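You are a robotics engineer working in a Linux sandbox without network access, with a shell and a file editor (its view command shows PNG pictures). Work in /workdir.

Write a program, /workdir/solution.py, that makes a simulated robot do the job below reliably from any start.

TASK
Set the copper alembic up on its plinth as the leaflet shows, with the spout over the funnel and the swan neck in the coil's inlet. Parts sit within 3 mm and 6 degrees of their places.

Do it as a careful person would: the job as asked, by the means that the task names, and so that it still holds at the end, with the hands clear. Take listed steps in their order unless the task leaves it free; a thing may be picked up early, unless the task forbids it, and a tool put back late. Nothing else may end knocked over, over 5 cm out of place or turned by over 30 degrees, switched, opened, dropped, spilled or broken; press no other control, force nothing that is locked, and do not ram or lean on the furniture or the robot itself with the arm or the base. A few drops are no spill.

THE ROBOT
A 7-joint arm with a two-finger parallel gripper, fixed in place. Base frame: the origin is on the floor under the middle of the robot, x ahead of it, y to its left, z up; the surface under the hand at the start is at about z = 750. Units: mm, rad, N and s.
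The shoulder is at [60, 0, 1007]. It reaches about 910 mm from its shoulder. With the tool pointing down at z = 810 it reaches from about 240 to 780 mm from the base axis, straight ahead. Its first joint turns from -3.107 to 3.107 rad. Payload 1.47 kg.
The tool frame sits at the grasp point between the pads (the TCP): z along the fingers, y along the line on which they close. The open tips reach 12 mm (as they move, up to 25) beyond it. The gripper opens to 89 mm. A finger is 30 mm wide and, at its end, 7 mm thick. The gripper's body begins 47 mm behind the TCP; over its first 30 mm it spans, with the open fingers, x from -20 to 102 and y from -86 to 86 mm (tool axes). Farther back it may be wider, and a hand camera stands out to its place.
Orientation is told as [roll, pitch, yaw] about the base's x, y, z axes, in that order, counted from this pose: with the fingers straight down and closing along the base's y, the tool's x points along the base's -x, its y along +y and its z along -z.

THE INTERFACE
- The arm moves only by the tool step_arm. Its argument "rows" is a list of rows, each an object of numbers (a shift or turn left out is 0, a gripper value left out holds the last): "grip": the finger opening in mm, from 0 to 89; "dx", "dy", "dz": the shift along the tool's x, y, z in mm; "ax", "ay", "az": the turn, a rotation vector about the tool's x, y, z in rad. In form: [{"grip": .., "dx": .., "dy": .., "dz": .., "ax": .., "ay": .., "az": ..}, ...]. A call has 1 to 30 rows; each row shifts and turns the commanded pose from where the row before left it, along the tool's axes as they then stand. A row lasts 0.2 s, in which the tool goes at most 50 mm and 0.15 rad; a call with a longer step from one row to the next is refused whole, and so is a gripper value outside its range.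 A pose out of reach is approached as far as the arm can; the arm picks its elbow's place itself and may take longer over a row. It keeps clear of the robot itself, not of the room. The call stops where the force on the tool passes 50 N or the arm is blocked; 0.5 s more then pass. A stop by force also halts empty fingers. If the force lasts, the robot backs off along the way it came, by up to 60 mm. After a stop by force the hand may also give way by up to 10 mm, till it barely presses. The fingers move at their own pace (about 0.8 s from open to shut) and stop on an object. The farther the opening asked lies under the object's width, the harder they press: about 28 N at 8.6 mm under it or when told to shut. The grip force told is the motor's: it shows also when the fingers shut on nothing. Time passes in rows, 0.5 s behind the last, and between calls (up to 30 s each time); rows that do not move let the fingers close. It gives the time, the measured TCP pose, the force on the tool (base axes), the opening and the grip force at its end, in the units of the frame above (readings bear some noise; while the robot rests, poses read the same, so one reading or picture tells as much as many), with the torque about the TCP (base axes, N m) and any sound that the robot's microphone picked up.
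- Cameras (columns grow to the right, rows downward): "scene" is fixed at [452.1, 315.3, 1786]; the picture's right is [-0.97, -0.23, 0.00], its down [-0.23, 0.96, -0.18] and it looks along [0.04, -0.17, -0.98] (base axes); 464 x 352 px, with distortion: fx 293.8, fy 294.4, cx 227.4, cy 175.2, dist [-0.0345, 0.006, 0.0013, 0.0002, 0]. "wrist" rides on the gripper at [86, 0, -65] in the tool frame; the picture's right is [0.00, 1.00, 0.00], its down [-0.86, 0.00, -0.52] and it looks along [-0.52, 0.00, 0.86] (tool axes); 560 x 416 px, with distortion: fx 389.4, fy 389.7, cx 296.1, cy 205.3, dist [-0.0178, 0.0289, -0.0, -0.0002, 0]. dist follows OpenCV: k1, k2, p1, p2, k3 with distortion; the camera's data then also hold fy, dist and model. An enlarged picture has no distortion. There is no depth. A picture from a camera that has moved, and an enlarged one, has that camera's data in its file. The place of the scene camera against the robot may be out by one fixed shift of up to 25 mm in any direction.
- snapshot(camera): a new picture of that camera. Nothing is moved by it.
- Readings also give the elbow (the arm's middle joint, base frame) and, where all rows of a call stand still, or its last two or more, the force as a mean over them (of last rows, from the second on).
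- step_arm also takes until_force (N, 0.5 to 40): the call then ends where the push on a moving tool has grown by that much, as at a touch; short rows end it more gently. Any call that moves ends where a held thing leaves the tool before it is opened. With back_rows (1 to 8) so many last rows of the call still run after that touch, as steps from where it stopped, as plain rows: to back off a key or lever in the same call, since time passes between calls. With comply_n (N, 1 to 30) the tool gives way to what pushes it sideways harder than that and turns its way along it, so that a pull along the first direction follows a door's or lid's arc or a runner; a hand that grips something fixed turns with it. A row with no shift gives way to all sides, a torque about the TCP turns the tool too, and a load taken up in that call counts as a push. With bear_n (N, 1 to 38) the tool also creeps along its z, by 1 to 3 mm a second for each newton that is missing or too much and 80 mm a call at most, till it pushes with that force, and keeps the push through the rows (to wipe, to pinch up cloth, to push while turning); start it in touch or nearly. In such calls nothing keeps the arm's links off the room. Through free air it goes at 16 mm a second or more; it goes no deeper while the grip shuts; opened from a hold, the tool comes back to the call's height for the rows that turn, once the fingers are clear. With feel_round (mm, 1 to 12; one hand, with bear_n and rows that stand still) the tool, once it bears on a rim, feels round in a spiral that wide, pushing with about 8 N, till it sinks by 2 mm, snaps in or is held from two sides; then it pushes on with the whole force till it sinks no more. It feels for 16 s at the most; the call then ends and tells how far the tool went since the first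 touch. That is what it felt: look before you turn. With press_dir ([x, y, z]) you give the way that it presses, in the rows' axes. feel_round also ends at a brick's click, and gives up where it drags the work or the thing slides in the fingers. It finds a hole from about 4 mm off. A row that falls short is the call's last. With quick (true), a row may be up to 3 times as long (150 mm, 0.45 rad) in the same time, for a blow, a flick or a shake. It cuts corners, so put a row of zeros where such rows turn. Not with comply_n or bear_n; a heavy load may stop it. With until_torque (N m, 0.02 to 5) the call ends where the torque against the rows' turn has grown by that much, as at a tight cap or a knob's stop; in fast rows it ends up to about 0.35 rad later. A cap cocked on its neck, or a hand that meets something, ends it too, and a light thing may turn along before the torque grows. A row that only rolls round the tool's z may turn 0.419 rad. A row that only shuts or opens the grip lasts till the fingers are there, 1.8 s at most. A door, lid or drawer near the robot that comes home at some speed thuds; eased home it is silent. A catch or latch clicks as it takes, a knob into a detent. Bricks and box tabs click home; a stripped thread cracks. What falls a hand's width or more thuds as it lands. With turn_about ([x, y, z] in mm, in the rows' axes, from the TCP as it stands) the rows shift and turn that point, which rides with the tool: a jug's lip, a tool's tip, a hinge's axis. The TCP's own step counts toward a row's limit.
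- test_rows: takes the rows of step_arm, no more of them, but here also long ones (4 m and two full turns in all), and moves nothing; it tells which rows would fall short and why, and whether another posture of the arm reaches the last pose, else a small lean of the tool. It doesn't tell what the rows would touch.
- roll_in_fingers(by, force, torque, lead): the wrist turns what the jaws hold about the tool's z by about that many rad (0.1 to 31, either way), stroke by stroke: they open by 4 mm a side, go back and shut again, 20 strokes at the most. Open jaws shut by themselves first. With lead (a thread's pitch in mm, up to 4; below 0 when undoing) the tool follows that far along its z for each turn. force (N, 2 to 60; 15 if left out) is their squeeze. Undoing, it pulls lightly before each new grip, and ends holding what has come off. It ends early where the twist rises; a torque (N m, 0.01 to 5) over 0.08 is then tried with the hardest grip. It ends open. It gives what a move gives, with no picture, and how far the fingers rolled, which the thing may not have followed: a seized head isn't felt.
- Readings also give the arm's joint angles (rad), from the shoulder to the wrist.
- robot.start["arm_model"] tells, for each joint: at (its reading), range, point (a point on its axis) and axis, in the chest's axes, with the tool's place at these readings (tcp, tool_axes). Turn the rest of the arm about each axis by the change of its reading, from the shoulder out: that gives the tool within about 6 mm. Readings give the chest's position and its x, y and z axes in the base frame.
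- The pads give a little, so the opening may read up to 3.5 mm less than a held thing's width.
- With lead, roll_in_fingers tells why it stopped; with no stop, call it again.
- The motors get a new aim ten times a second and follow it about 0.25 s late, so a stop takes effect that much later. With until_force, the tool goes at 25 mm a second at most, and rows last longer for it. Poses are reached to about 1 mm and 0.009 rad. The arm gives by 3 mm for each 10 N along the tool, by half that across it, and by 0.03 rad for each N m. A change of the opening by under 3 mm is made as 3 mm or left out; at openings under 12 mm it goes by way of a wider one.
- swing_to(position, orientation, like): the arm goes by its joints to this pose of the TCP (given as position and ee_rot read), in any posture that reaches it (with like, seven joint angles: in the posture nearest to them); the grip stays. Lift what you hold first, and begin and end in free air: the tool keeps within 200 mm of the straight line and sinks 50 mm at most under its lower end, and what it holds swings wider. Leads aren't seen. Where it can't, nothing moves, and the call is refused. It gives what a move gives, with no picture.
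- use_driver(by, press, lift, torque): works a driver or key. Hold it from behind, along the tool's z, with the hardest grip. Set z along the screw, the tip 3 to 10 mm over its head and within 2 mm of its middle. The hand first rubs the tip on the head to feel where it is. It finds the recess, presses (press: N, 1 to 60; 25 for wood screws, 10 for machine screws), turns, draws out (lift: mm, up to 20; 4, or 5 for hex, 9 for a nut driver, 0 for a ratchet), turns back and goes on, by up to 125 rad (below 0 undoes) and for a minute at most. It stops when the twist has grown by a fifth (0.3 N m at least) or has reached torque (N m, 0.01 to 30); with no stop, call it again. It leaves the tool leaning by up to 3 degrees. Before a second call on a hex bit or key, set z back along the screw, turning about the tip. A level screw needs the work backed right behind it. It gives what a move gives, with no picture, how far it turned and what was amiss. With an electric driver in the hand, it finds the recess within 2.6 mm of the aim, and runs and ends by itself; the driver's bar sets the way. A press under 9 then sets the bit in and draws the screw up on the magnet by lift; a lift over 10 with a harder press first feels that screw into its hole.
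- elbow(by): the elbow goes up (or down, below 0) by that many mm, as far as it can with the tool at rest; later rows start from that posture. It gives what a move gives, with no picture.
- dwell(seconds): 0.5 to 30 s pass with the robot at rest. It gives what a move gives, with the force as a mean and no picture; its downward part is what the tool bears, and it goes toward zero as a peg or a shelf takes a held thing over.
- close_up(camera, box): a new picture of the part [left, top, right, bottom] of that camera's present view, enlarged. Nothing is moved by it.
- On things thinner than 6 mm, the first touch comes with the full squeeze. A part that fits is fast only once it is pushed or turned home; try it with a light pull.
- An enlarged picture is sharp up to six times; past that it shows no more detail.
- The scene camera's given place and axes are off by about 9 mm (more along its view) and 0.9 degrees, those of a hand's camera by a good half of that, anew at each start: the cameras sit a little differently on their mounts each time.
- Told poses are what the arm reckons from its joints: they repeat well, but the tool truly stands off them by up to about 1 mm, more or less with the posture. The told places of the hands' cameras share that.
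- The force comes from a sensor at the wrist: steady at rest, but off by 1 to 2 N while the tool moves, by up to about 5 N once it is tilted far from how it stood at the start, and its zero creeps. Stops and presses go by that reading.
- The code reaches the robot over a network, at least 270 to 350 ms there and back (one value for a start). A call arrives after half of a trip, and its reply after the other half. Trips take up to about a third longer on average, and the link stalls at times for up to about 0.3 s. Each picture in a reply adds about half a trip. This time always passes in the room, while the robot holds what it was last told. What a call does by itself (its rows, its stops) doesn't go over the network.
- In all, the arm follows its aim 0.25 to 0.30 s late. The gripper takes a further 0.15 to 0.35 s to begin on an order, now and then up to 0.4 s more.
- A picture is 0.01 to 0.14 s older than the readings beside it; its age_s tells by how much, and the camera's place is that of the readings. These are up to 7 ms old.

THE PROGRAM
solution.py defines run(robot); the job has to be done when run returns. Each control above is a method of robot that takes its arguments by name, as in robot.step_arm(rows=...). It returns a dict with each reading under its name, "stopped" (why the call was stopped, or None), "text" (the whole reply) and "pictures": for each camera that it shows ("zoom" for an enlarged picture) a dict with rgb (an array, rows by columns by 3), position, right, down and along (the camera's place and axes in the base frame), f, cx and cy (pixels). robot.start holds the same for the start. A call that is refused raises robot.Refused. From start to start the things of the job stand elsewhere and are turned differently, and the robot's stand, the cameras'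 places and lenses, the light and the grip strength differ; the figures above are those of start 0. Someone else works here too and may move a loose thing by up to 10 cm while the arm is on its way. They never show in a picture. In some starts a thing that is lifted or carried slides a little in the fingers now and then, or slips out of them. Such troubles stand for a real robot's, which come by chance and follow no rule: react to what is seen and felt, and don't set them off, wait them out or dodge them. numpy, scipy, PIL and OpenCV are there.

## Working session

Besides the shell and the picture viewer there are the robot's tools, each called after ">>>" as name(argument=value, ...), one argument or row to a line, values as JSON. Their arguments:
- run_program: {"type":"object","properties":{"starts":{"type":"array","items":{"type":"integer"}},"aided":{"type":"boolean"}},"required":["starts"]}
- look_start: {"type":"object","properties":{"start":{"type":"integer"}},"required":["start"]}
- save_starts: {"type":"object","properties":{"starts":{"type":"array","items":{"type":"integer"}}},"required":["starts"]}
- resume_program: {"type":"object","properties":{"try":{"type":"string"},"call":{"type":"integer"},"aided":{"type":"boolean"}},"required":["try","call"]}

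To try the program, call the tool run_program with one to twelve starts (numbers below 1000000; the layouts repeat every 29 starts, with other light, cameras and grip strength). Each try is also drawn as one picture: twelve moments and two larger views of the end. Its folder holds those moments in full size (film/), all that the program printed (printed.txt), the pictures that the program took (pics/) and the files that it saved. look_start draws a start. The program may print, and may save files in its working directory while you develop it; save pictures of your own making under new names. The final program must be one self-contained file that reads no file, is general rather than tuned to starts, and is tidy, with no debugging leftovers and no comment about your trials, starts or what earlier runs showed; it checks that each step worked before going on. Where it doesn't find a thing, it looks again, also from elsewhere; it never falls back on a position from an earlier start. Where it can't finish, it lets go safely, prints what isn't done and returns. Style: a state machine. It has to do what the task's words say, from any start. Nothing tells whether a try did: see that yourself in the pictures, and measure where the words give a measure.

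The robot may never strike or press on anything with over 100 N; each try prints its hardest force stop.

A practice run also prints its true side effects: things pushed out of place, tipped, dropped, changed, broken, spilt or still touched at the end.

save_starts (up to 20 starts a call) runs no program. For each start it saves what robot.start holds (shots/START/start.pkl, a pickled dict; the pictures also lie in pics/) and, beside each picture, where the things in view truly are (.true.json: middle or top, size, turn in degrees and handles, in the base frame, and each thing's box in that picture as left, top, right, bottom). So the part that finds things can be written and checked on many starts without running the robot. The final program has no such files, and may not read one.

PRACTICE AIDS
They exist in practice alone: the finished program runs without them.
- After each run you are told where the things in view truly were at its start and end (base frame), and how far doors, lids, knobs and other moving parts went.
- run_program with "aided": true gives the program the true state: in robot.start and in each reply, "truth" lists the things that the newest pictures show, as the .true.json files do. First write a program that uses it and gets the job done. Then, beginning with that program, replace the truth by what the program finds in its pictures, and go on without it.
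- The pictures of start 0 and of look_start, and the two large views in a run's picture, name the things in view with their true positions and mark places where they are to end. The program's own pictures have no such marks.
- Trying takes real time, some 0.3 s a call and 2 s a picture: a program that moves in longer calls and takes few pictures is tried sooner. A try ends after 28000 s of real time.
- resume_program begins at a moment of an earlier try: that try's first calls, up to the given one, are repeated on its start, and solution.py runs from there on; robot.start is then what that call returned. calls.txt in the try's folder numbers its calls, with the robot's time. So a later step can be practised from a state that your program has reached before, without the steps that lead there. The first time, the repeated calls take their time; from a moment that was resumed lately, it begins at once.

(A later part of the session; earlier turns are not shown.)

```bash
cd /workdir && ls && wc -l src/*
```

```text
dev
pics
runs
shots
solution.py
src
start0
view
   90 src/a_geometry.py
  210 src/b_solids.py
  143 src/c_kit.py
  210 src/d_fitting.py
  108 src/e_robot.py
  120 src/f_space.py
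  113 src/g_arm.py
   48 src/h_board.py
  252 src/i_survey.py
  163 src/j_planning.py
  137 src/k_scene.py
  443 src/l_job.py
 2037 total
```

```bash
cd /workdir && cat src/l_job.py
```

```text
# -------------------------------------------------------------------- the job

BACK = shift(0, 0, -BACK_OFF)
MAX_ATTEMPTS = 16
SURE, PRESENT, ABSENT = 0.52, 0.4, 0.27
BOARD_SPOTS = (-300, -160), (-100, -160), (100, -160), (300, -160), (300, 80), (100, 80), (-100, 80), (-300, 80)
RIM_SPOTS = (-380, 220), (-130, 250), (420, 60), (420, -220), (150, -270), (-150, -270), (-400, -60)
PROBES = [0 * X, *(1.4 * heading(angle) for angle in np.arange(6) * np.pi / 3),
          *(2.7 * heading(angle) for angle in np.arange(10) * np.pi / 5)]


def raised(p, height):
    return shift(0, 0, height) @ p


class Job:
    """The state machine: each state is a method that returns the next state."""

    def __init__(self, robot):
        self.robot, self.arm, self.scene, self.mat = robot, Arm(robot), None, None
        self.part = self.transfer = self.grasped = None
        self.awkward, self.early, self.lost, self.doubtful = {}, False, {}, set()
        self.attempts, self.clearness = Counter(), 0.0

    def run(self):
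        state = self.find_plinth
        while state:
            try:
                state = state()
            except (Setback, self.robot.Refused) as trouble:
                print(f"{state.__name__}: {trouble}")
                state = self.after_setback(state)

    def after_setback(self, state):
        if state == self.give_up:
            return self.report
        if self.attempt("setbacks", 3 * MAX_ATTEMPTS):
            return self.recover if self.mat is not None else self.find_plinth
        return self.give_up

    def attempt(self, what, limit):
        """Count an attempt; tell whether it is within its limit."""
        self.attempts[what] += 1
        return self.attempts[what] <= limit

    # Moving

    def travel(self, tool, load=None):
        arm = self.arm
        gap = self.transfer.width if load else arm.opening
        legs = self.scene.space(self.part if load else None).route(arm.aim, tool, gap, load)
        if not legs:
            raise NoWay("no free way")
        if load:
            return arm.follow(legs)
        for leg in legs:
            try:
                arm.swing(leg[-1])
            except self.robot.Refused:
                arm.follow([leg])

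    def withdraw(self):
        """Draw the empty hand back from whatever it is at, and up over the loose parts."""
        arm, space = self.arm, self.scene.space()
        for tool in (arm.aim @ BACK, raised(arm.aim @ BACK, max(0, TABLE_HEIGHT + 110 - arm.aim[2, 3]))):
            if space.room(tool, arm.opening) > min(8, space.room(arm.aim, arm.opening)):
                arm.feel(tool, 10, 5)

    # Looking

    def visit(self, target, tools):
        """A list with a picture of a point from the first free one of some tool poses; empty if there is none."""
        space = self.scene.space()

        def free(tool):
            eye = (tool @ CAMERA)[:3, 3]
            return space.room(tool, OPEN) > TRAVEL_ROOM and space.line_room(eye, target + 100 * unit(eye - target)) > 20

        for tool in itertools.islice(filter(free, tools), 3):
            with suppress(NoWay):
                self.travel(tool)
                self.arm.grip(OPEN)
                return [self.arm.look()]
        return []

    def views_of(self, targets, distance, angles=((0.54, 0.0),)):
        return [view for target in targets for lean, roll in angles
                for view in self.visit(target, vantages(target, distance, lean, roll))]

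    def board_views(self, spots):
        return self.views_of([apply(self.scene.board, (*spot, MAT_Z)) for spot in spots], 430)

    def sightings(self, views, parts):
        """Look for some parts among all that is known of the others."""
        scene, survey = self.scene, Survey(views, self.scene.board, self.mat)
        others = [(PARTS[name].shape, place) for name, place in scene.places.items()
                  if all(part.name != name for part in parts)]
        for (shape, place), margin in zip(scene.things()[:3] + others, itertools.chain((8, 2, 0), itertools.repeat(2))):
            survey.explain(shape, place, margin)
        return survey.find(parts)

    def note(self, sightings):
        for seen in sightings:
            self.scene.places[seen.part.name] = seen.place
            self.lost.pop(seen.part.name, None)
            if seen.doubtful:
                self.doubtful.add(seen.part.name)

    def lose(self, part):
        self.lost[part.name] = self.scene.places.pop(part.name)[:3, 3]
        print(f"The {part.name} is not where it was.")

    def refit(self, views, part, guess, leeway, blurs):
        return fit_pose(views, part.shape, guess, leeway, blurs, others=self.scene.things(part)[1:])

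    def locate(self, views, part, guess):
        """A part's exact pose from close pictures, and how well they support it."""
        starts = guess @ spins(18)[:3 if part.name == "stove ring" else 1]
        place, fit = max((self.refit(views, part, start, (3, 3, 2, 0.08, 0.08, 0.1), (3, 1.8, 1, 0.6)) for start in starts),
                         key=lambda found: found[1].support)
        if part.name == "coil" and fit.support > ABSENT:
            view = self.square_on(views, place @ shift(0, 0, 46), 0.985)
            place, fit = self.refit(views, part, fit_spoke(view, place), (1, 1, 1, 0.03, 0.03, 0.01), (1.5, 0.6))
            place = fit_spoke(view, place)
        return place, fit.support

    def square_on(self, views, frame, cosine):
        """The picture that looks best along a frame's z axis; a new one is added if none does so well enough."""
        def squareness(camera):
            return abs(facing(frame, camera[:3, 3]))

        if max(squareness(view.pose) for view in views) < cosine:
            tools = np.concatenate([vantages(frame[:3, 3], 190, lean, roll)
                                    for lean in (0.2, 1.0) for roll in (-2.4, -1.2, 0, 1.2, 2.4)])
            tools = sorted(tools, key=lambda tool: -min(np.sqrt(cosine), squareness(tool @ CAMERA)))
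            views += self.visit(frame[:3, 3], tools)
        return max(views, key=lambda view: squareness(view.pose))

    def faced(self, views, part, place):
        """The thermometer's pose with its face on the side that has the ticks."""
        view = self.square_on(views, place @ DIAL, 0.6)
        fits = [self.refit(views, part, turned, (1, 1, 1, 0.04, 0.04, 0.06), (1.5, 0.8, 0.5))[0] for turned in place @ spins(2)]
        ticks = max(tick_contrast(view, fitted @ DIAL) for fitted in fits) > 0.003
        return max(fits, key=lambda fitted: facing(fitted @ DIAL, view.pose[:3, 3]) * (1 if ticks else -1))

    def check_others(self, views, part):
        """Make sure that the loose parts in the pictures are still where they were."""
        scene = self.scene
        for other in scene.to_do():
            if other is not part and other.name in scene.places:
                middle = apply(scene.places[other.name], other.shape.middle)
                showing = [view for view in views if view.covers(view.project(middle), 15)
                           and not view.screened(middle[None], scene.things(other)[3:])[0]]
                if showing:
                    fit = self.refit(showing, other, scene.places[other.name], (2, 2, 1, 0.05, 0.05, 0.05), (2, 1))[1]
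                    if fit.count > 60 and fit.support < ABSENT and self.attempt(("missed", other.name), 2):
                        self.lose(other)

    def look_at_load(self, leeway, search=True):
        """Take a picture and find in it how the part sits in the fingers."""
        arm, shape = self.arm, self.part.shape
        if not self.holding():
            raise Setback(f"the {self.part.name} has left the fingers")
        view = arm.look()
        riding = copy.copy(view)
        riding.pose = CAMERA @ arm.mount
        others = [(other, inverse(arm.aim) @ place) for other, place in self.scene.things(self.part)[1:]]

        def fitted(guess, leeway, blurs, spacing=1.5):
            return fit_pose([riding], shape, guess, leeway, blurs, spacing, others, about=np.zeros(3))

        def best(found, count):
            found = [(place, other) for place, other in found if other.count > 0.5 * fit.count]
            return sorted(found, key=lambda pair: -pair[1].support)[:count]

        self.grasped, fit = fitted(self.grasped, leeway, (2.5, 1.2, 0.6, 0.35))
        if search and fit.support < 0.87 * self.clearness:
            slid = best((fitted(nudge((x, 0, z, 0, tilt, 0)) @ self.grasped, (5, 0.7, 5, 0.03, 0.15, 0.03), (2.5, 1.2), 3.0)
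                         for x, z, tilt in itertools.product((-7, 0, 7), (-7, 0, 7, 14), (-0.25, 0, 0.25))), 4)
            for place, better in best((fitted(place, (1.5, 0.7, 1.5, 0.02, 0.04, 0.02), (1.2, 0.6, 0.35)) for place, _ in slid), 1):
                if better.support > 1.27 * fit.support:
                    self.grasped, fit = place, better
        if search:
            self.clearness = fit.support
            if fit.support < ABSENT:
                raise Setback(f"the {self.part.name} cannot be made out in the fingers")
        view.screens.append((shape, inverse(riding.pose) @ self.grasped))
        return view

    def holding(self):
        return self.grasped is not None and self.arm.gap > max(3, self.transfer.width - 12)

    def has_slid(self):
        slide = self.grasped @ self.transfer.hold
        return np.linalg.norm(slide[:3, 3]) > 4 or np.linalg.norm(turn_between(np.eye(4), slide)) > 0.07

    def apparent_target(self, views):
        """The transfer's target, moved to where the pictures show what is to bear the part."""
        scene, part, target = self.scene, self.part, self.transfer.target
        if not self.transfer.goal.sink:
            return target
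        if not scene.near_seat(part, target):
            return fit_group(views, [(HOLDERS, scene.board)], target[:3, 3], scene.things(part)[3:])[0] @ target
        scene.register(views, part)
        for bearer in map(PARTS.get, part.bearers):
            scene.places[bearer.name], _ = self.refit(views, bearer, scene.places[bearer.name],
                                                      (0.4, 0.4, 0.15, 0.003, 0.003, 0.003), (0.8, 0.4))
        return scene.borne(part) @ nearest_alike(part, scene.seat(part), target)

    # States

    def find_plinth(self):
        arm = self.arm
        if not self.attempt("plinth", 3):
            return self.give_up
        arm.glide(raised(arm.aim, 1220 - arm.aim[2, 3]), stride=45)
        for spot in ((560, 80), (520, -220), (420, 380), (380, 0)):
            arm.swing(vantages(np.array([*spot, TABLE_HEIGHT]), 600, 0.54, 0)[0])
            plinth = spot_plinth(arm.look())
            if plinth is not None:
                plinth = pose(plinth[:3, 3]) @ turn(np.arctan2(plinth[1, 0], plinth[0, 0]) * Z)
                self.scene = Scene(plinth, plinth)
                return self.survey
        raise Setback("the plinth is not to be seen")

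    def survey(self):
        scene, arm = self.scene, self.arm
        close = self.views_of([scene.plinth[:3, 3]], 270,
                              ((0.3, -2.2), (0.6, -1.2), (1.2, 0), (0, 0), (0.6, 1.2), (0.3, 2.2)))
        wide = self.board_views(BOARD_SPOTS)
        mount, board, plinth, fit = calibrate(close + wide, scene.plinth)
        if fit.support < PRESENT:
            raise Setback("the board does not look as it should")
        arm.mount, scene.board, scene.plinth = mount, board, plinth
        for view in wide:
            view.pose = view.told @ mount
        self.mat = mat_tint(wide, board)
        scene.leaflet = Survey(wide, board, self.mat).leaflet()
        self.lost = dict.fromkeys(PARTS)
        self.note(self.sightings(wide, scene.to_do()))
        for part in scene.to_do():
            if part.name in scene.places:
                transfer = scene.when_due(part).plan(part)
                if transfer is None or transfer.cost > EASY_COST:
                    self.awkward[part.name] = transfer.cost if transfer else np.inf
        return self.choose

    def search(self):
        """Look for the lost parts: round their last places, then over the board, then beyond its rim."""
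        scene = self.scene
        for name, last in list(self.lost.items()):
            if last is not None:
                spots = [(last[0] + x, last[1] + y, TABLE_HEIGHT) for x, y in ((-60, -60), (60, -60), (60, 60), (-60, 60))]
                self.note(self.sightings(self.views_of(np.array(spots), 340), [PARTS[name]]))
        views = []
        for spots in (BOARD_SPOTS, RIM_SPOTS):
            if self.lost:
                views += self.board_views(spots)
                self.note(self.sightings(views, scene.to_do()))
        self.lost.clear()
        return self.choose

    def choose(self):
        to_do = self.scene.to_do()
        if not to_do:
            return self.review
        self.part, self.early = to_do[0], False
        if not self.attempt(self.part.name, MAX_ATTEMPTS):
            return self.give_up
        if self.part.name not in self.scene.places:
            if not self.attempt(("searched", self.part.name), 5):
                return self.give_up
            self.lost.setdefault(self.part.name)
        if self.lost:
            return self.search
        for part in to_do[1:]:
            transfer = part.name in self.awkward and part.name in self.scene.places and self.scene.plan_ahead(part)
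            if transfer and transfer.cost < self.awkward[part.name] - 1:
                self.part, self.early = part, True
                break
        return self.inspect

    def inspect(self):
        scene, part = self.scene, self.part
        guess = scene.places[part.name]
        views = self.views_of([apply(guess, part.shape.middle)], 200, ((0.2, -1.0), (0.2, 1.0)))
        if not views:
            raise Setback(f"there is no view of the {part.name}")
        place, support = self.locate(views, part, guess)
        if support < SURE or part.name in self.doubtful:
            self.doubtful.discard(part.name)
            for seen in self.sightings(views, [part]):
                place, support = max((place, support), self.locate(views, part, seen.place), key=lambda found: found[1])
        if support < PRESENT:
            self.lose(part)
            return self.choose
        scene.places[part.name] = place
        self.check_others(views, part)
        if self.lost or np.linalg.norm(apply(place, part.shape.middle) - apply(guess, part.shape.middle)) > 30:
            return self.choose
        if part.name == "thermometer":
            scene.places[part.name] = self.faced(views, part, place)
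        if scene.seated(part):
            return self.choose
        self.transfer = scene.plan_ahead(part) if self.early else scene.plan(part)
        if self.transfer is None:
            self.doubtful.add(part.name)
            self.awkward.pop(part.name, None)
            if not self.attempt(("reached", part.name), 3):
                return self.give_up
            raise Setback(f"the {part.name} cannot be reached")
        return self.grasp

    def grasp(self):
        arm, part, transfer = self.arm, self.part, self.transfer
        arm.grip(transfer.width + SLACK)
        self.travel(transfer.source @ transfer.hold @ BACK)
        views = [arm.look()]
        place, fit = self.refit(views, part, transfer.source, (1, 1, 0.5, 0.01, 0.01, 0.015), (2, 1, 0.5))
        self.check_others(views, part)
        if fit.support < PRESENT - 0.05 or self.lost:
            raise Setback(f"things have changed round the {part.name}")
        tool = place @ transfer.hold
        if arm.feel(tool @ shift(0, 0, -30), 7, 5) or arm.feel(tool, 7, 4):
            raise Setback(f"the hand met something at the {part.name}")
        arm.grip(0)
        if not -4.5 < arm.gap - transfer.width < 2:
            raise Setback(f"the {part.name} is not in the fingers")
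        self.grasped, self.clearness = inverse(tool_of(arm.reading)) @ place, fit.support
        self.awkward.pop(part.name, None)
        arm.glide(raised(tool, transfer.lift), stride=10)
        self.look_at_load((1.0, 0.7, 1.0, 0.02, 0.03, 0.02))
        return self.carry

    def carry(self):
        if self.has_slid():
            self.reroute(elsewhere=False)
        hover = raised(self.transfer.target, self.transfer.goal.rise + LIFT)
        self.travel(hover @ inverse(self.grasped), (self.part.shape, self.grasped))
        return self.insert

    def reroute(self, elsewhere):
        transfer = self.scene.landing(self.part, self.transfer, inverse(self.grasped), elsewhere)
        if transfer is None:
            raise Setback(f"there is nowhere to put the {self.part.name}")
        self.transfer = transfer

    def insert(self):
        """Lower the part; where it meets a rim, lift it and try a little aside."""
        arm, part, goal = self.arm, self.part, self.transfer.goal
        views = [self.look_at_load((0.7, 0.4, 0.7, 0.01, 0.02, 0.01))]
        if self.has_slid():
            return self.carry
        target = self.apparent_target(views)
        arm.glide(*(raised(target, height) @ inverse(self.grasped) for height in (goal.rise + 12, goal.sink + 8)), stride=10)
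        for aside in PROBES if goal.sink else PROBES[:1]:
            views = [views[0], self.look_at_load((0.4, 0.3, 0.4, 0.005, 0.01, 0.005))]
            if self.has_slid():
                arm.glide(raised(arm.aim, goal.rise + LIFT - goal.sink - 8))
                return self.carry
            target = self.apparent_target(views)
            tool = pose(aside) @ target @ inverse(self.grasped)
            arm.glide(raised(tool, goal.sink + 3))
            arm.trim(raised(tool, goal.sink + 3))
            if arm.creep(raised(tool, -3), 3) and 2 < (arm.aim - tool)[2, 3] < goal.sink - 3:
                arm.creep(raised(tool, -2), 6)
            self.look_at_load((0.4, 0.3, 0.4, 0.005, 0.01, 0.005), search=False)
            place = arm.aim @ self.grasped
            short, tilt = (place - target)[2, 3], angle_between(place[:3, 2], target[:3, 2])
            if short < min(4, goal.sink / 2) and tilt < 0.07 or not goal.sink and short < 8:
                self.scene.places[part.name] = pose(target[:3, 3], place[:3, :3]) if goal.sink else place
                return self.release
            arm.glide(raised(arm.aim, goal.sink + 8 - short), stride=5)
        arm.glide(raised(arm.aim, goal.rise + LIFT - goal.sink - 8))
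        raise Setback(f"the {part.name} does not go home")

    def release(self):
        self.arm.grip(self.transfer.width + SLACK)
        self.grasped = None
        self.arm.glide(self.arm.aim @ BACK, stride=8)
        return self.check

    def check(self):
        """See where the part has come to rest; if that is not plain, it is inspected anew."""
        scene, part = self.scene, self.part
        views, guess = [self.arm.look()], scene.places[part.name]
        if scene.near_seat(part, guess):
            before = scene.plinth
            scene.register(views, part)
            guess = scene.plinth @ inverse(before) @ guess
        scene.places[part.name], fit = self.refit(views, part, guess, (0.7, 0.7, 0.3, 0.005, 0.005, 0.02), (1.5, 0.8, 0.4))
        self.early = False
        return self.inspect if fit.support < PRESENT - 0.05 and scene.seated(part) else self.choose

    def recover(self):
        """Put down what is still held, or else free the hand; then take the part up afresh."""
        arm, scene = self.arm, self.scene
        if self.holding():
            self.clearness = 1.0
            self.look_at_load((1.5, 0.7, 1.5, 0.02, 0.04, 0.02))
            self.reroute(elsewhere=not self.attempt(("held", self.part.name), 1))
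            return self.carry
        if self.grasped is not None:
            scene.places[self.part.name], self.grasped = arm.aim @ self.grasped, None
            self.lose(self.part)
        elif arm.opening == 0 and arm.gap > 3:
            arm.grip(min(OPEN, round(arm.gap) + SLACK))
        self.withdraw()
        return self.choose

    def review(self):
        """Look the finished still over from the front."""
        scene = self.scene
        views = self.views_of([apply(scene.plinth, (x, 0, z)) for x, z in ((-70, 170), (60, 110))], 290, ((1.5, 0),))
        for part in PARTS.values() if views else ():
            place, fit = self.refit(views, part, scene.places[part.name], (1, 1, 0.5, 0.01, 0.01, 0.02), (2, 1, 0.6))
            if fit.count > 100 and fit.support < ABSENT and self.attempt(("missed", part.name), 2):
                self.lose(part)
            elif part.name == "thermometer":
                scene.places[part.name] = self.faced(views, part, place)
        return self.choose if scene.to_do() else self.report

    def give_up(self):
        """Let go of what is held, on something that bears it, and draw back."""
        arm = self.arm
        if self.holding():
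            with suppress(Setback, self.robot.Refused):
                self.reroute(elsewhere=True)
                self.carry()
            arm.feel(raised(arm.aim, TABLE_HEIGHT - arm.aim[2, 3]), 3, 3)
        self.grasped = None
        if arm.opening == 0:
            arm.grip(min(OPEN, round(arm.gap) + SLACK))
            self.withdraw()
        return self.report

    def report(self):
        to_do = self.scene.to_do() if self.scene else PARTS.values()
        print("Not done: " + ", ".join(part.name for part in to_do) if to_do else "The alembic is set up.")


def run(robot):
    Job(robot).run()
```

```bash
cd /workdir && cat src/a_geometry.py src/c_kit.py src/e_robot.py
```

```text
import copy
import itertools
from collections import Counter
from contextlib import suppress
from dataclasses import dataclass, replace
from functools import cache, cached_property

import cv2
import numpy as np
from scipy.optimize import linear_sum_assignment
from scipy.sparse.csgraph import dijkstra
from scipy.spatial import cKDTree
from scipy.spatial.transform import Rotation


# ------------------------------------------------------------------ geometry
# A pose is a 4 x 4 matrix. Lengths are in mm, angles in rad.

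X, Y, Z = np.eye(3)


def unit(v):
    v = np.asarray(v, float)
    return v / np.maximum(np.linalg.norm(v, axis=-1, keepdims=True), 1e-12)


def pose(place=(0, 0, 0), axes=np.eye(3)):
    matrix = np.eye(4)
    matrix[:3, :3], matrix[:3, 3] = axes, place
    return matrix


def shift(x, y, z):
    return pose((x, y, z))


def turn(vector, about=(0, 0, 0)):
    """The turn by a rotation vector about a point."""
    axes = cv2.Rodrigues(np.asarray(vector, float))[0]
    return pose(about - axes @ about, axes)


def spins(count, axis=Z, about=(0, 0, 0)):
    """Even steps of a full turn about an axis."""
    return np.array([turn(2 * np.pi * k / count * axis, about) for k in range(count)])


def inverse(p):
    return pose(-p[:3, :3].T @ p[:3, 3], p[:3, :3].T)


def apply(p, points):
    return np.asarray(points, float) @ p[:3, :3].T + p[:3, 3]


def nudge(step, about=(0, 0, 0)):
    """The motion by three shifts and a rotation vector."""
    return pose(step[:3]) @ turn(step[3:6], about)


def turn_between(a, b):
    """The rotation vector, in outer axes, that takes pose a to pose b."""
    return Rotation.from_matrix(b[:3, :3] @ a[:3, :3].T).as_rotvec()


def angle_between(a, b):
    return float(np.arccos(np.clip(unit(a) @ unit(b), -1, 1)))


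def aligning(a, b):
    """The shortest rotation vector that takes direction a to direction b."""
    axis = np.cross(a, b)
    if np.linalg.norm(axis) < 1e-9:
        axis = np.cross(a, X if abs(a[0]) < 0.9 else Y)
    return unit(axis) * angle_between(a, b)


def heading(angle):
    return np.array([np.cos(angle), np.sin(angle), 0.0])


def blend(a, b, share):
    axes = turn(share * turn_between(a, b))[:3, :3] @ a[:3, :3]
    return pose(a[:3, 3] + share * (b[:3, 3] - a[:3, 3]), axes)


def spaced(length, spacing):
    """Fractions that split a length into even pieces, at their middles."""
    count = max(1, round(length / spacing))
    return (np.arange(count) + 0.5) / count
# ------------------------------------------------------------------- the kit
# A part's frame has its origin in the middle of its foot and z up its axis.
# The plinth's frame lies in its top: x runs from the still towards the phial,
# y away from the front. All sizes are those of the kit itself.

COPPER, BRASS, IRON, STEEL, AMBER, WALNUT, BEECH, PAPER, MAT, TABLE = range(10)
MAT_Z, TABLE_Z = -14.0, -23.0
STILL_X, COOLER_X, PHIAL_X = -90.0, 50.0, 108.0
ROUND = 24


def hoop(inner, outer, low, high):
    return [(inner, low), (outer, low), (outer, high), (inner, high)]


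def holder(x, y, bore, radius, height):
    return Lathe([(0, 0), (radius, 0), (radius, height), (bore, height), (bore, 1), (0, 1)],
                 BEECH, shift(x, y, MAT_Z))


WORM = np.array([*(21.56 * heading(k * np.pi / 8) + (6.15 + 0.471 * k) * Z for k in range(81)),
                 (18.8, 9, 42.9), (7.4, 8.7, 48.8), (0.8, 1, 48.2), (0, 0, 52)])
SPOKE = Tube(WORM[81:83], 1.5, COPPER).skin(1.0)
DIAL = shift(0, 0, 31) @ turn(np.pi / 2 * X)
PLINTH = Shape(
    Box((-139.6, -49.6, MAT_Z + 1), (139.6, 49.6, -1), WALNUT),
    *(Lathe(hoop(bore, bore + 2.8, 0, height), BRASS, shift(x, 0, 0)) for x, bore, height in (
        (STILL_X, 20.8, 4.9), (STILL_X, 29.7, 5.85), (COOLER_X, 20.8, 5.85), (PHIAL_X, 16.75, 5.8))))
HOLDERS = Shape(holder(104.5, -160, 5.0, 11, 15.7), holder(300, -45, 2.95, 9, 15.7),
                holder(180, 75, 6.5, 12, 55.8), holder(320, 75, 5.5, 11.5, 11.6))
BOARD = Shape(Box((-370, -215, TABLE_Z), (370, 120, MAT_Z), BEECH), grain=40.0)
MAT_SHEET = Shape(Box((-361.5, -206.5, MAT_Z - 0.1), (361.5, 111.5, MAT_Z), MAT), grain=40.0)
LEAFLET = Shape(Box((-210, -1, 0), (210, 1, 323), PAPER, turn(-0.61 * X)), grain=12.0)
BENCH = Shape(Box((-640, -600, TABLE_Z), (-435, -127, 132)), grain=10.0)
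UNSEEN = Shape(Box((-450, -300, 0), (450, 300, 75)),
               Box((-150, 0, 0), (450, 1, 340), frame=shift(0, 125, TABLE_Z) @ turn(-0.6 * X)), grain=30.0)


@dataclass
class Grip:
    """Where the pads take a part: a line of contact and the width across it."""
    middle: tuple
    half: float
    width: float
    line: tuple = (0, 0, 1)
    across: tuple = None
    cost: float = 0.0


@dataclass
class Part:
    """A part and its seat on the plinth.

    sink is how deep it fits into what bears it, and covers how much of the
    way down before that leads over another part. It looks the same at folds
    even turns about its axis. holder lists its seats in its holder on the
    board; stands tells whether it stands safely without one.
    """
    name: str
    shape: Shape
    grips: list
    seat: np.ndarray
    sink: float
    bearers: tuple = ()
    covers: float = 0.0
    folds: int = ROUND
    flat: bool = False
    stands: bool = True
    holder: np.ndarray = ()

    def alike(self, place):
        """The poses in which the part looks just as it does in this one."""
        return place @ spins(self.folds)

    @property
    def colours(self):
        colours = {solid.colour for solid in self.shape.solids}
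        return sorted(colours | {PAPER} if AMBER in colours else colours)


PARTS = {part.name: part for part in (
    Part("burner", Shape(Lathe(
        [(0, 0), (18.3, 0), (19.9, 1.3), (19.9, 20), (7, 27), (7, 34), (3, 34), (2.5, 41), (0, 41)], BRASS)),
        [Grip((0, 0, 13.5), 6.5, 40)], shift(STILL_X, 0, 0), 5),
    Part("stove ring", Shape(
        Lathe([(25.9, 0), (28.2, 0), (28.95, 0.9), (28.95, 11.9), (25.9, 11.9)], IRON),
        Lathe(hoop(25.9, 28.95, 40.25, 51.7), IRON),
        *(Box((26.25, -4, 12), (28.75, 4, 40), IRON, turned) for turned in spins(6))),
        [Grip((0, 0, 46), 6, 58)], shift(STILL_X, 0, 0), 6, covers=35, folds=6),
    Part("boiler", Shape(Lathe(
        [(0, 0), (23.8, 0), (25.4, 1.3), (25.4, 4.9), (32.7, 4.9), (39.8, 12.7), (42.5, 24), (41.1, 36.4),
         (33.1, 46.8), (23.95, 53.1), (23.95, 65), (24.95, 66), (23.95, 67), (21.3, 67), (21.3, 52), (0, 52)],
        COPPER)),
        [Grip((0, 0, 61), 6, 49)], shift(STILL_X, 0, 47), 5, ("stove ring",)),
    Part("column", Shape(Lathe(
        [(18.3, 0), (20.2, 0), (20.2, 7.7), (24.97, 7.7), (24.97, 10.5), (23.97, 11.6), (23.97, 46),
         (24.97, 46.9), (23.97, 47.9), (21.3, 47.9), (21.3, 10), (18.3, 10)], COPPER)),
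        [Grip((0, 0, 37), 11, 49)], shift(STILL_X, 0, 106), 8, ("boiler",)),
    Part("sieve", Shape(Lathe(
        [(0, 0), (19.6, 0), (20.65, 1.2), (20.65, 2.95), (2.95, 2.95), (2.95, 42), (6, 42), (6, 53), (4, 55),
         (0, 55)], STEEL)),
        [Grip((0, 0, 47.5), 5.5, 12)], shift(STILL_X, 0, 116), 38, ("column",)),
    Part("helmet", Shape(Lathe(
        [(17, 0), (19.8, 0), (20.7, 1), (20.7, 6.8), (23.9, 6.8), (27.9, 14.3), (28.95, 23.3), (25, 34.8),
         (15.85, 44), (9.45, 51), (9, 60), (6.05, 60), (6.05, 42), (17, 25)], COPPER)),
        [Grip((0, 0, 56), 4, 18, cost=0.3), Grip((0, 0, 22), 6, 57)], shift(STILL_X, 0, 147), 7, ("column",),
        covers=17),
    Part("pedestal", Shape(Lathe(
        [(0, 0), (19, 0), (19.9, 1), (19.9, 7), (6.85, 13), (6.85, 72), (24.85, 78), (24.85, 85.7),
         (20.6, 85.7), (20.6, 81), (0, 81)], IRON)),
        [Grip((0, 0, 82), 4, 50), Grip((0, 0, 50), 15, 14, cost=0.3)], shift(COOLER_X, 0, 0), 6),
    Part("phial", Shape(Lathe(
        [(0, 0), (14.4, 0), (16, 1.3), (16, 32), (8.47, 37.8), (8.47, 51.5), (8, 52), (5.3, 52), (5.3, 35),
         (0, 35)], AMBER, stripes=[(16, 8.8), (16, 27.9)])),
        [Grip((0, 0, 24), 8, 32), Grip((0, 0, 45.5), 6, 17, cost=0.2)], shift(PHIAL_X, 0, 0), 6),
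    Part("funnel", Shape(Lathe(
        [(0, 0), (3, 0), (4.48, 2.2), (4.48, 12), (8, 12), (8, 14), (7, 14), (16, 26), (16, 34), (14.4, 34),
         (14.4, 27), (4, 14.5), (0, 14.5)], STEEL)),
        [Grip((0, 0, 30), 4, 32)], shift(PHIAL_X, 0, 40), 12, ("phial",),
        stands=False, holder=[shift(104.5, -160, MAT_Z + 4)]),
    Part("bucket", Shape(
        Lathe([(0, 0), (18.8, 0), (20.1, 1), (20.1, 5.1), (27.85, 5.1), (27.85, 60.2), (28.75, 61), (27.85, 62),
               (25.2, 62), (25.2, 8), (0, 8)], COPPER),
        Tube([(27, 0, 21.8), (52, 0, 20), (56, 0, 18.5), (58, 0, 14), (58, 0, 5)], 2.75, BRASS)),
        [Grip((0, 0, 51), 11, 56)], shift(COOLER_X, 0, 81), 5, ("pedestal",), folds=1),
    Part("coil", Shape(
        Lathe([(18.3, 0), (23.1, 0), (24.3, 0.9), (24.3, 3), (18.3, 3)], COPPER),
        Lathe([(0, 51.4), (4.2, 51.4), (7.96, 58.5), (7.96, 73.5), (7.4, 74), (5.5, 74), (5.5, 62), (0, 62)],
              BRASS),
        Tube(WORM, 2.85, COPPER)),
        [Grip((0, 0, 67), 7, 16)], shift(COOLER_X, 0, 89), 54, ("bucket",), folds=1),
    Part("swan neck", Shape(
        Lathe([(0, 46), (4, 46), (5.4, 48), (5.4, 56), (9, 56), (9, 79.8), (3.4, 79.8), (3.4, 65), (0, 65)], BRASS),
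        Tube([(8, 0, 68), (50, 0, 79.7), (100, 0, 68), (132.3, 0, 49), (140, 0, 36.6), (140, 0, 0)], 3.8, COPPER)),
        [Grip((68, 0, 75.5), 14, 7.6, line=(50, 0, -11.7))], shift(STILL_X, 0, 151), 12, ("helmet", "coil"),
        folds=1, flat=True, stands=False, holder=[shift(180, 75, MAT_Z)]),
    Part("thermometer", Shape(
        Lathe([(0, 0), (1.4, 0), (2.48, 1.9), (2.48, 13), (5, 13), (5, 19), (0, 19)], STEEL),
        Lathe([(0, -6), (13.96, -6), (13.96, 6), (13, 6), (13, 6.3), (0, 6.3)], STEEL, DIAL)),
        [Grip((0, 0, 31), 6, 28, line=(0, 1, 0), across=(1, 0, 0)), Grip((0, 0, 33), 10, 12, across=(0, 1, 0))],
        shift(STILL_X, 0, 218), 13,
        ("swan neck",), folds=1, flat=True, stands=False, holder=shift(300, -45, MAT_Z + 3) @ spins(18)),
)}
# ------------------------------------------------------- the hand and the arm

OPEN = 89.0
TOOL_AT_REST = np.diag([-1.0, 1.0, -1.0])
CAMERA = pose((86, 0, -65), np.array([[0, 1, 0], -unit((0.856, 0, 0.517)), unit((-0.517, 0, 0.856))]).T)
SHOULDER = np.array([60.0, 0.0, 1007.0])
UPPER_ARM, FOREARM, WRIST = (52.5, 293.0), (-77.5, 342.5), (76.0, 246.8)
ARM_RADIUS = 62.0


def fingertip(gap):
    """How far the tips stand beyond the TCP; the fingers swing on 55 mm links."""
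    return np.sqrt(55 ** 2 - (gap / 2 - 9) ** 2) - 30


class Hand:
    """The gripper and its camera at one opening, as blocks in the tool's frame."""

    def __init__(self, gap):
        tip, pad = fingertip(gap), gap / 2
        self.blocks = np.array([
            [(-15, pad, tip - 38), (15, pad + 7, tip)],
            [(-15, pad + 4, tip - 38), (15, pad + 13, tip - 19)],
            [(-18, pad + 3, tip - 58), (18, pad + 24, tip - 34)],
            [(-19, pad - 8, -80), (19, pad + 41, tip - 50)],
            [(-21, -52, -80), (21, 52, -47)],
            [(-50, -55, -160), (45, 55, -77)],
            [(66, -22, -100), (108, 22, -46)],
            [(30, -14, -150), (95, 14, -70)]], np.float32)
        corners = np.array(list(itertools.product((0, 1), repeat=3)))
        corners = self.blocks[:, corners, np.arange(3)].reshape(-1, 3)
        self.corners = np.r_[corners, corners * (1, -1, 1)]
        self.fingers = np.r_[self.blocks[:4], self.blocks[:4, ::-1] * (1, -1, 1)]
        self.fingers = np.stack([self.fingers.min(1) - 1.0, self.fingers.max(1) + 1.0])

    def hides(self, points, eye):
        """Which points lie behind the fingers, seen from the eye."""
        crossings = (self.fingers[:, :, None] - eye) / (points - eye + 1e-9)
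        return (crossings.min(0).max(-1) < np.minimum(crossings.max(0).min(-1), 1)).any(0)

    def room(self, points):
        """The distance to the nearest of some points, up to 40 mm."""
        x, y, z = points.T
        near = (z > -200) & (z < 65) & (x > -90) & (x < 150) & (np.abs(y) < 125)
        points = np.array([x[near], np.abs(y[near]), z[near]], np.float32)[:, None]
        out = np.maximum(self.blocks[:, 0].T[..., None] - points, points - self.blocks[:, 1].T[..., None])
        return float(np.sqrt((np.maximum(out, 0) ** 2).sum(0).min(initial=1600)))


@cache
def hand(gap):
    return Hand(gap)


def solve_arm(tools):
    """Joint angles with the elbow up for tool poses, the room left to the limits, and the arm's joints."""
    tools = np.asarray(tools).reshape(-1, 4, 4)
    along, place = tools[:, :3, 2], tools[:, :3, 3] - SHOULDER
    upper, fore = np.hypot(*UPPER_ARM), np.hypot(*FOREARM)
    forearm = unit(unit(place * (1, 1, 0)) - 0.3 * Z)
    for _ in range(25):
        hinge = unit(np.cross(forearm, along))
        inward = np.cross(hinge, along)
        wrist = place - WRIST[1] * along + WRIST[0] * inward
        span, outward = np.linalg.norm(wrist, axis=1), unit(wrist * (1, 1, 0))
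        bend = np.arccos(np.clip((span ** 2 - upper ** 2 - fore ** 2) / (2 * upper * fore), -1, 1))
        lean = np.arccos(wrist[:, 2] / span) - np.arctan2(fore * np.sin(bend), upper + fore * np.cos(bend))
        pitch = lean + bend - np.arctan2(*FOREARM)
        before = forearm
        forearm = unit(0.3 * forearm + np.sin(pitch)[:, None] * outward + np.cos(pitch)[:, None] * Z)
    level = np.cross(Z, outward)
    shoulder = lean - np.arctan2(*UPPER_ARM)

    def dot(a, b):
        return (a * b).sum(1)

    joints = np.c_[np.arctan2(outward[:, 1], outward[:, 0]), shoulder, 0 * span, pitch - shoulder,
                   np.arctan2(-dot(hinge, np.cross(level, forearm)), dot(hinge, level)),
                   np.arccos(np.clip(dot(forearm, along), -1, 1)),
                   np.arctan2(-dot(tools[:, :3, 0], hinge), -dot(tools[:, :3, 0], inward))]
    room = np.min([(upper + fore - 6 - span) / 60, 3.0 - joints[:, 3], 1.9 - np.abs(joints[:, 4]),
                   joints[:, 5] - 0.3, 2.8 - joints[:, 5], 2.85 - np.abs(joints[:, 6]),
                   (np.hypot(*wrist[:, :2].T) - 130) / 100, 1 - 200 * np.linalg.norm(forearm - before, axis=1)],
                  axis=0)
    elbow = upper * (np.sin(lean)[:, None] * outward + np.cos(lean)[:, None] * Z)
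    return joints, room, SHOULDER + np.stack([elbow, wrist, place - WRIST[1] * along, place - 170 * along], 1)


def tool_at(joints):
    """The tool's pose at joint angles as solve_arm gives them."""
    swivel, shoulder, _, elbow, roll, pitch, twist = joints
    return (pose(SHOULDER) @ turn(swivel * Z) @ turn(shoulder * Y) @ shift(UPPER_ARM[0], 0, UPPER_ARM[1])
            @ turn(elbow * Y) @ shift(FOREARM[0], 0, FOREARM[1]) @ turn(roll * Z) @ turn(pitch * Y)
            @ shift(-WRIST[0], 0, WRIST[1]) @ turn((twist + np.pi) * Z))


def tool_of(reading):
    return pose(reading["position"], Rotation.from_euler("xyz", reading["ee_rot"]).as_matrix() @ TOOL_AT_REST)


def rows_along(poses):
    """The step_arm rows that lead through a chain of tool poses."""
    rows = []
    for a, b in itertools.pairwise(poses):
        step = inverse(a) @ b
        numbers = np.r_[step[:3, 3], turn_between(np.eye(4), step)]
        rows.append(dict(zip(("dx", "dy", "dz", "ax", "ay", "az"), map(float, numbers))))
    return rows
```

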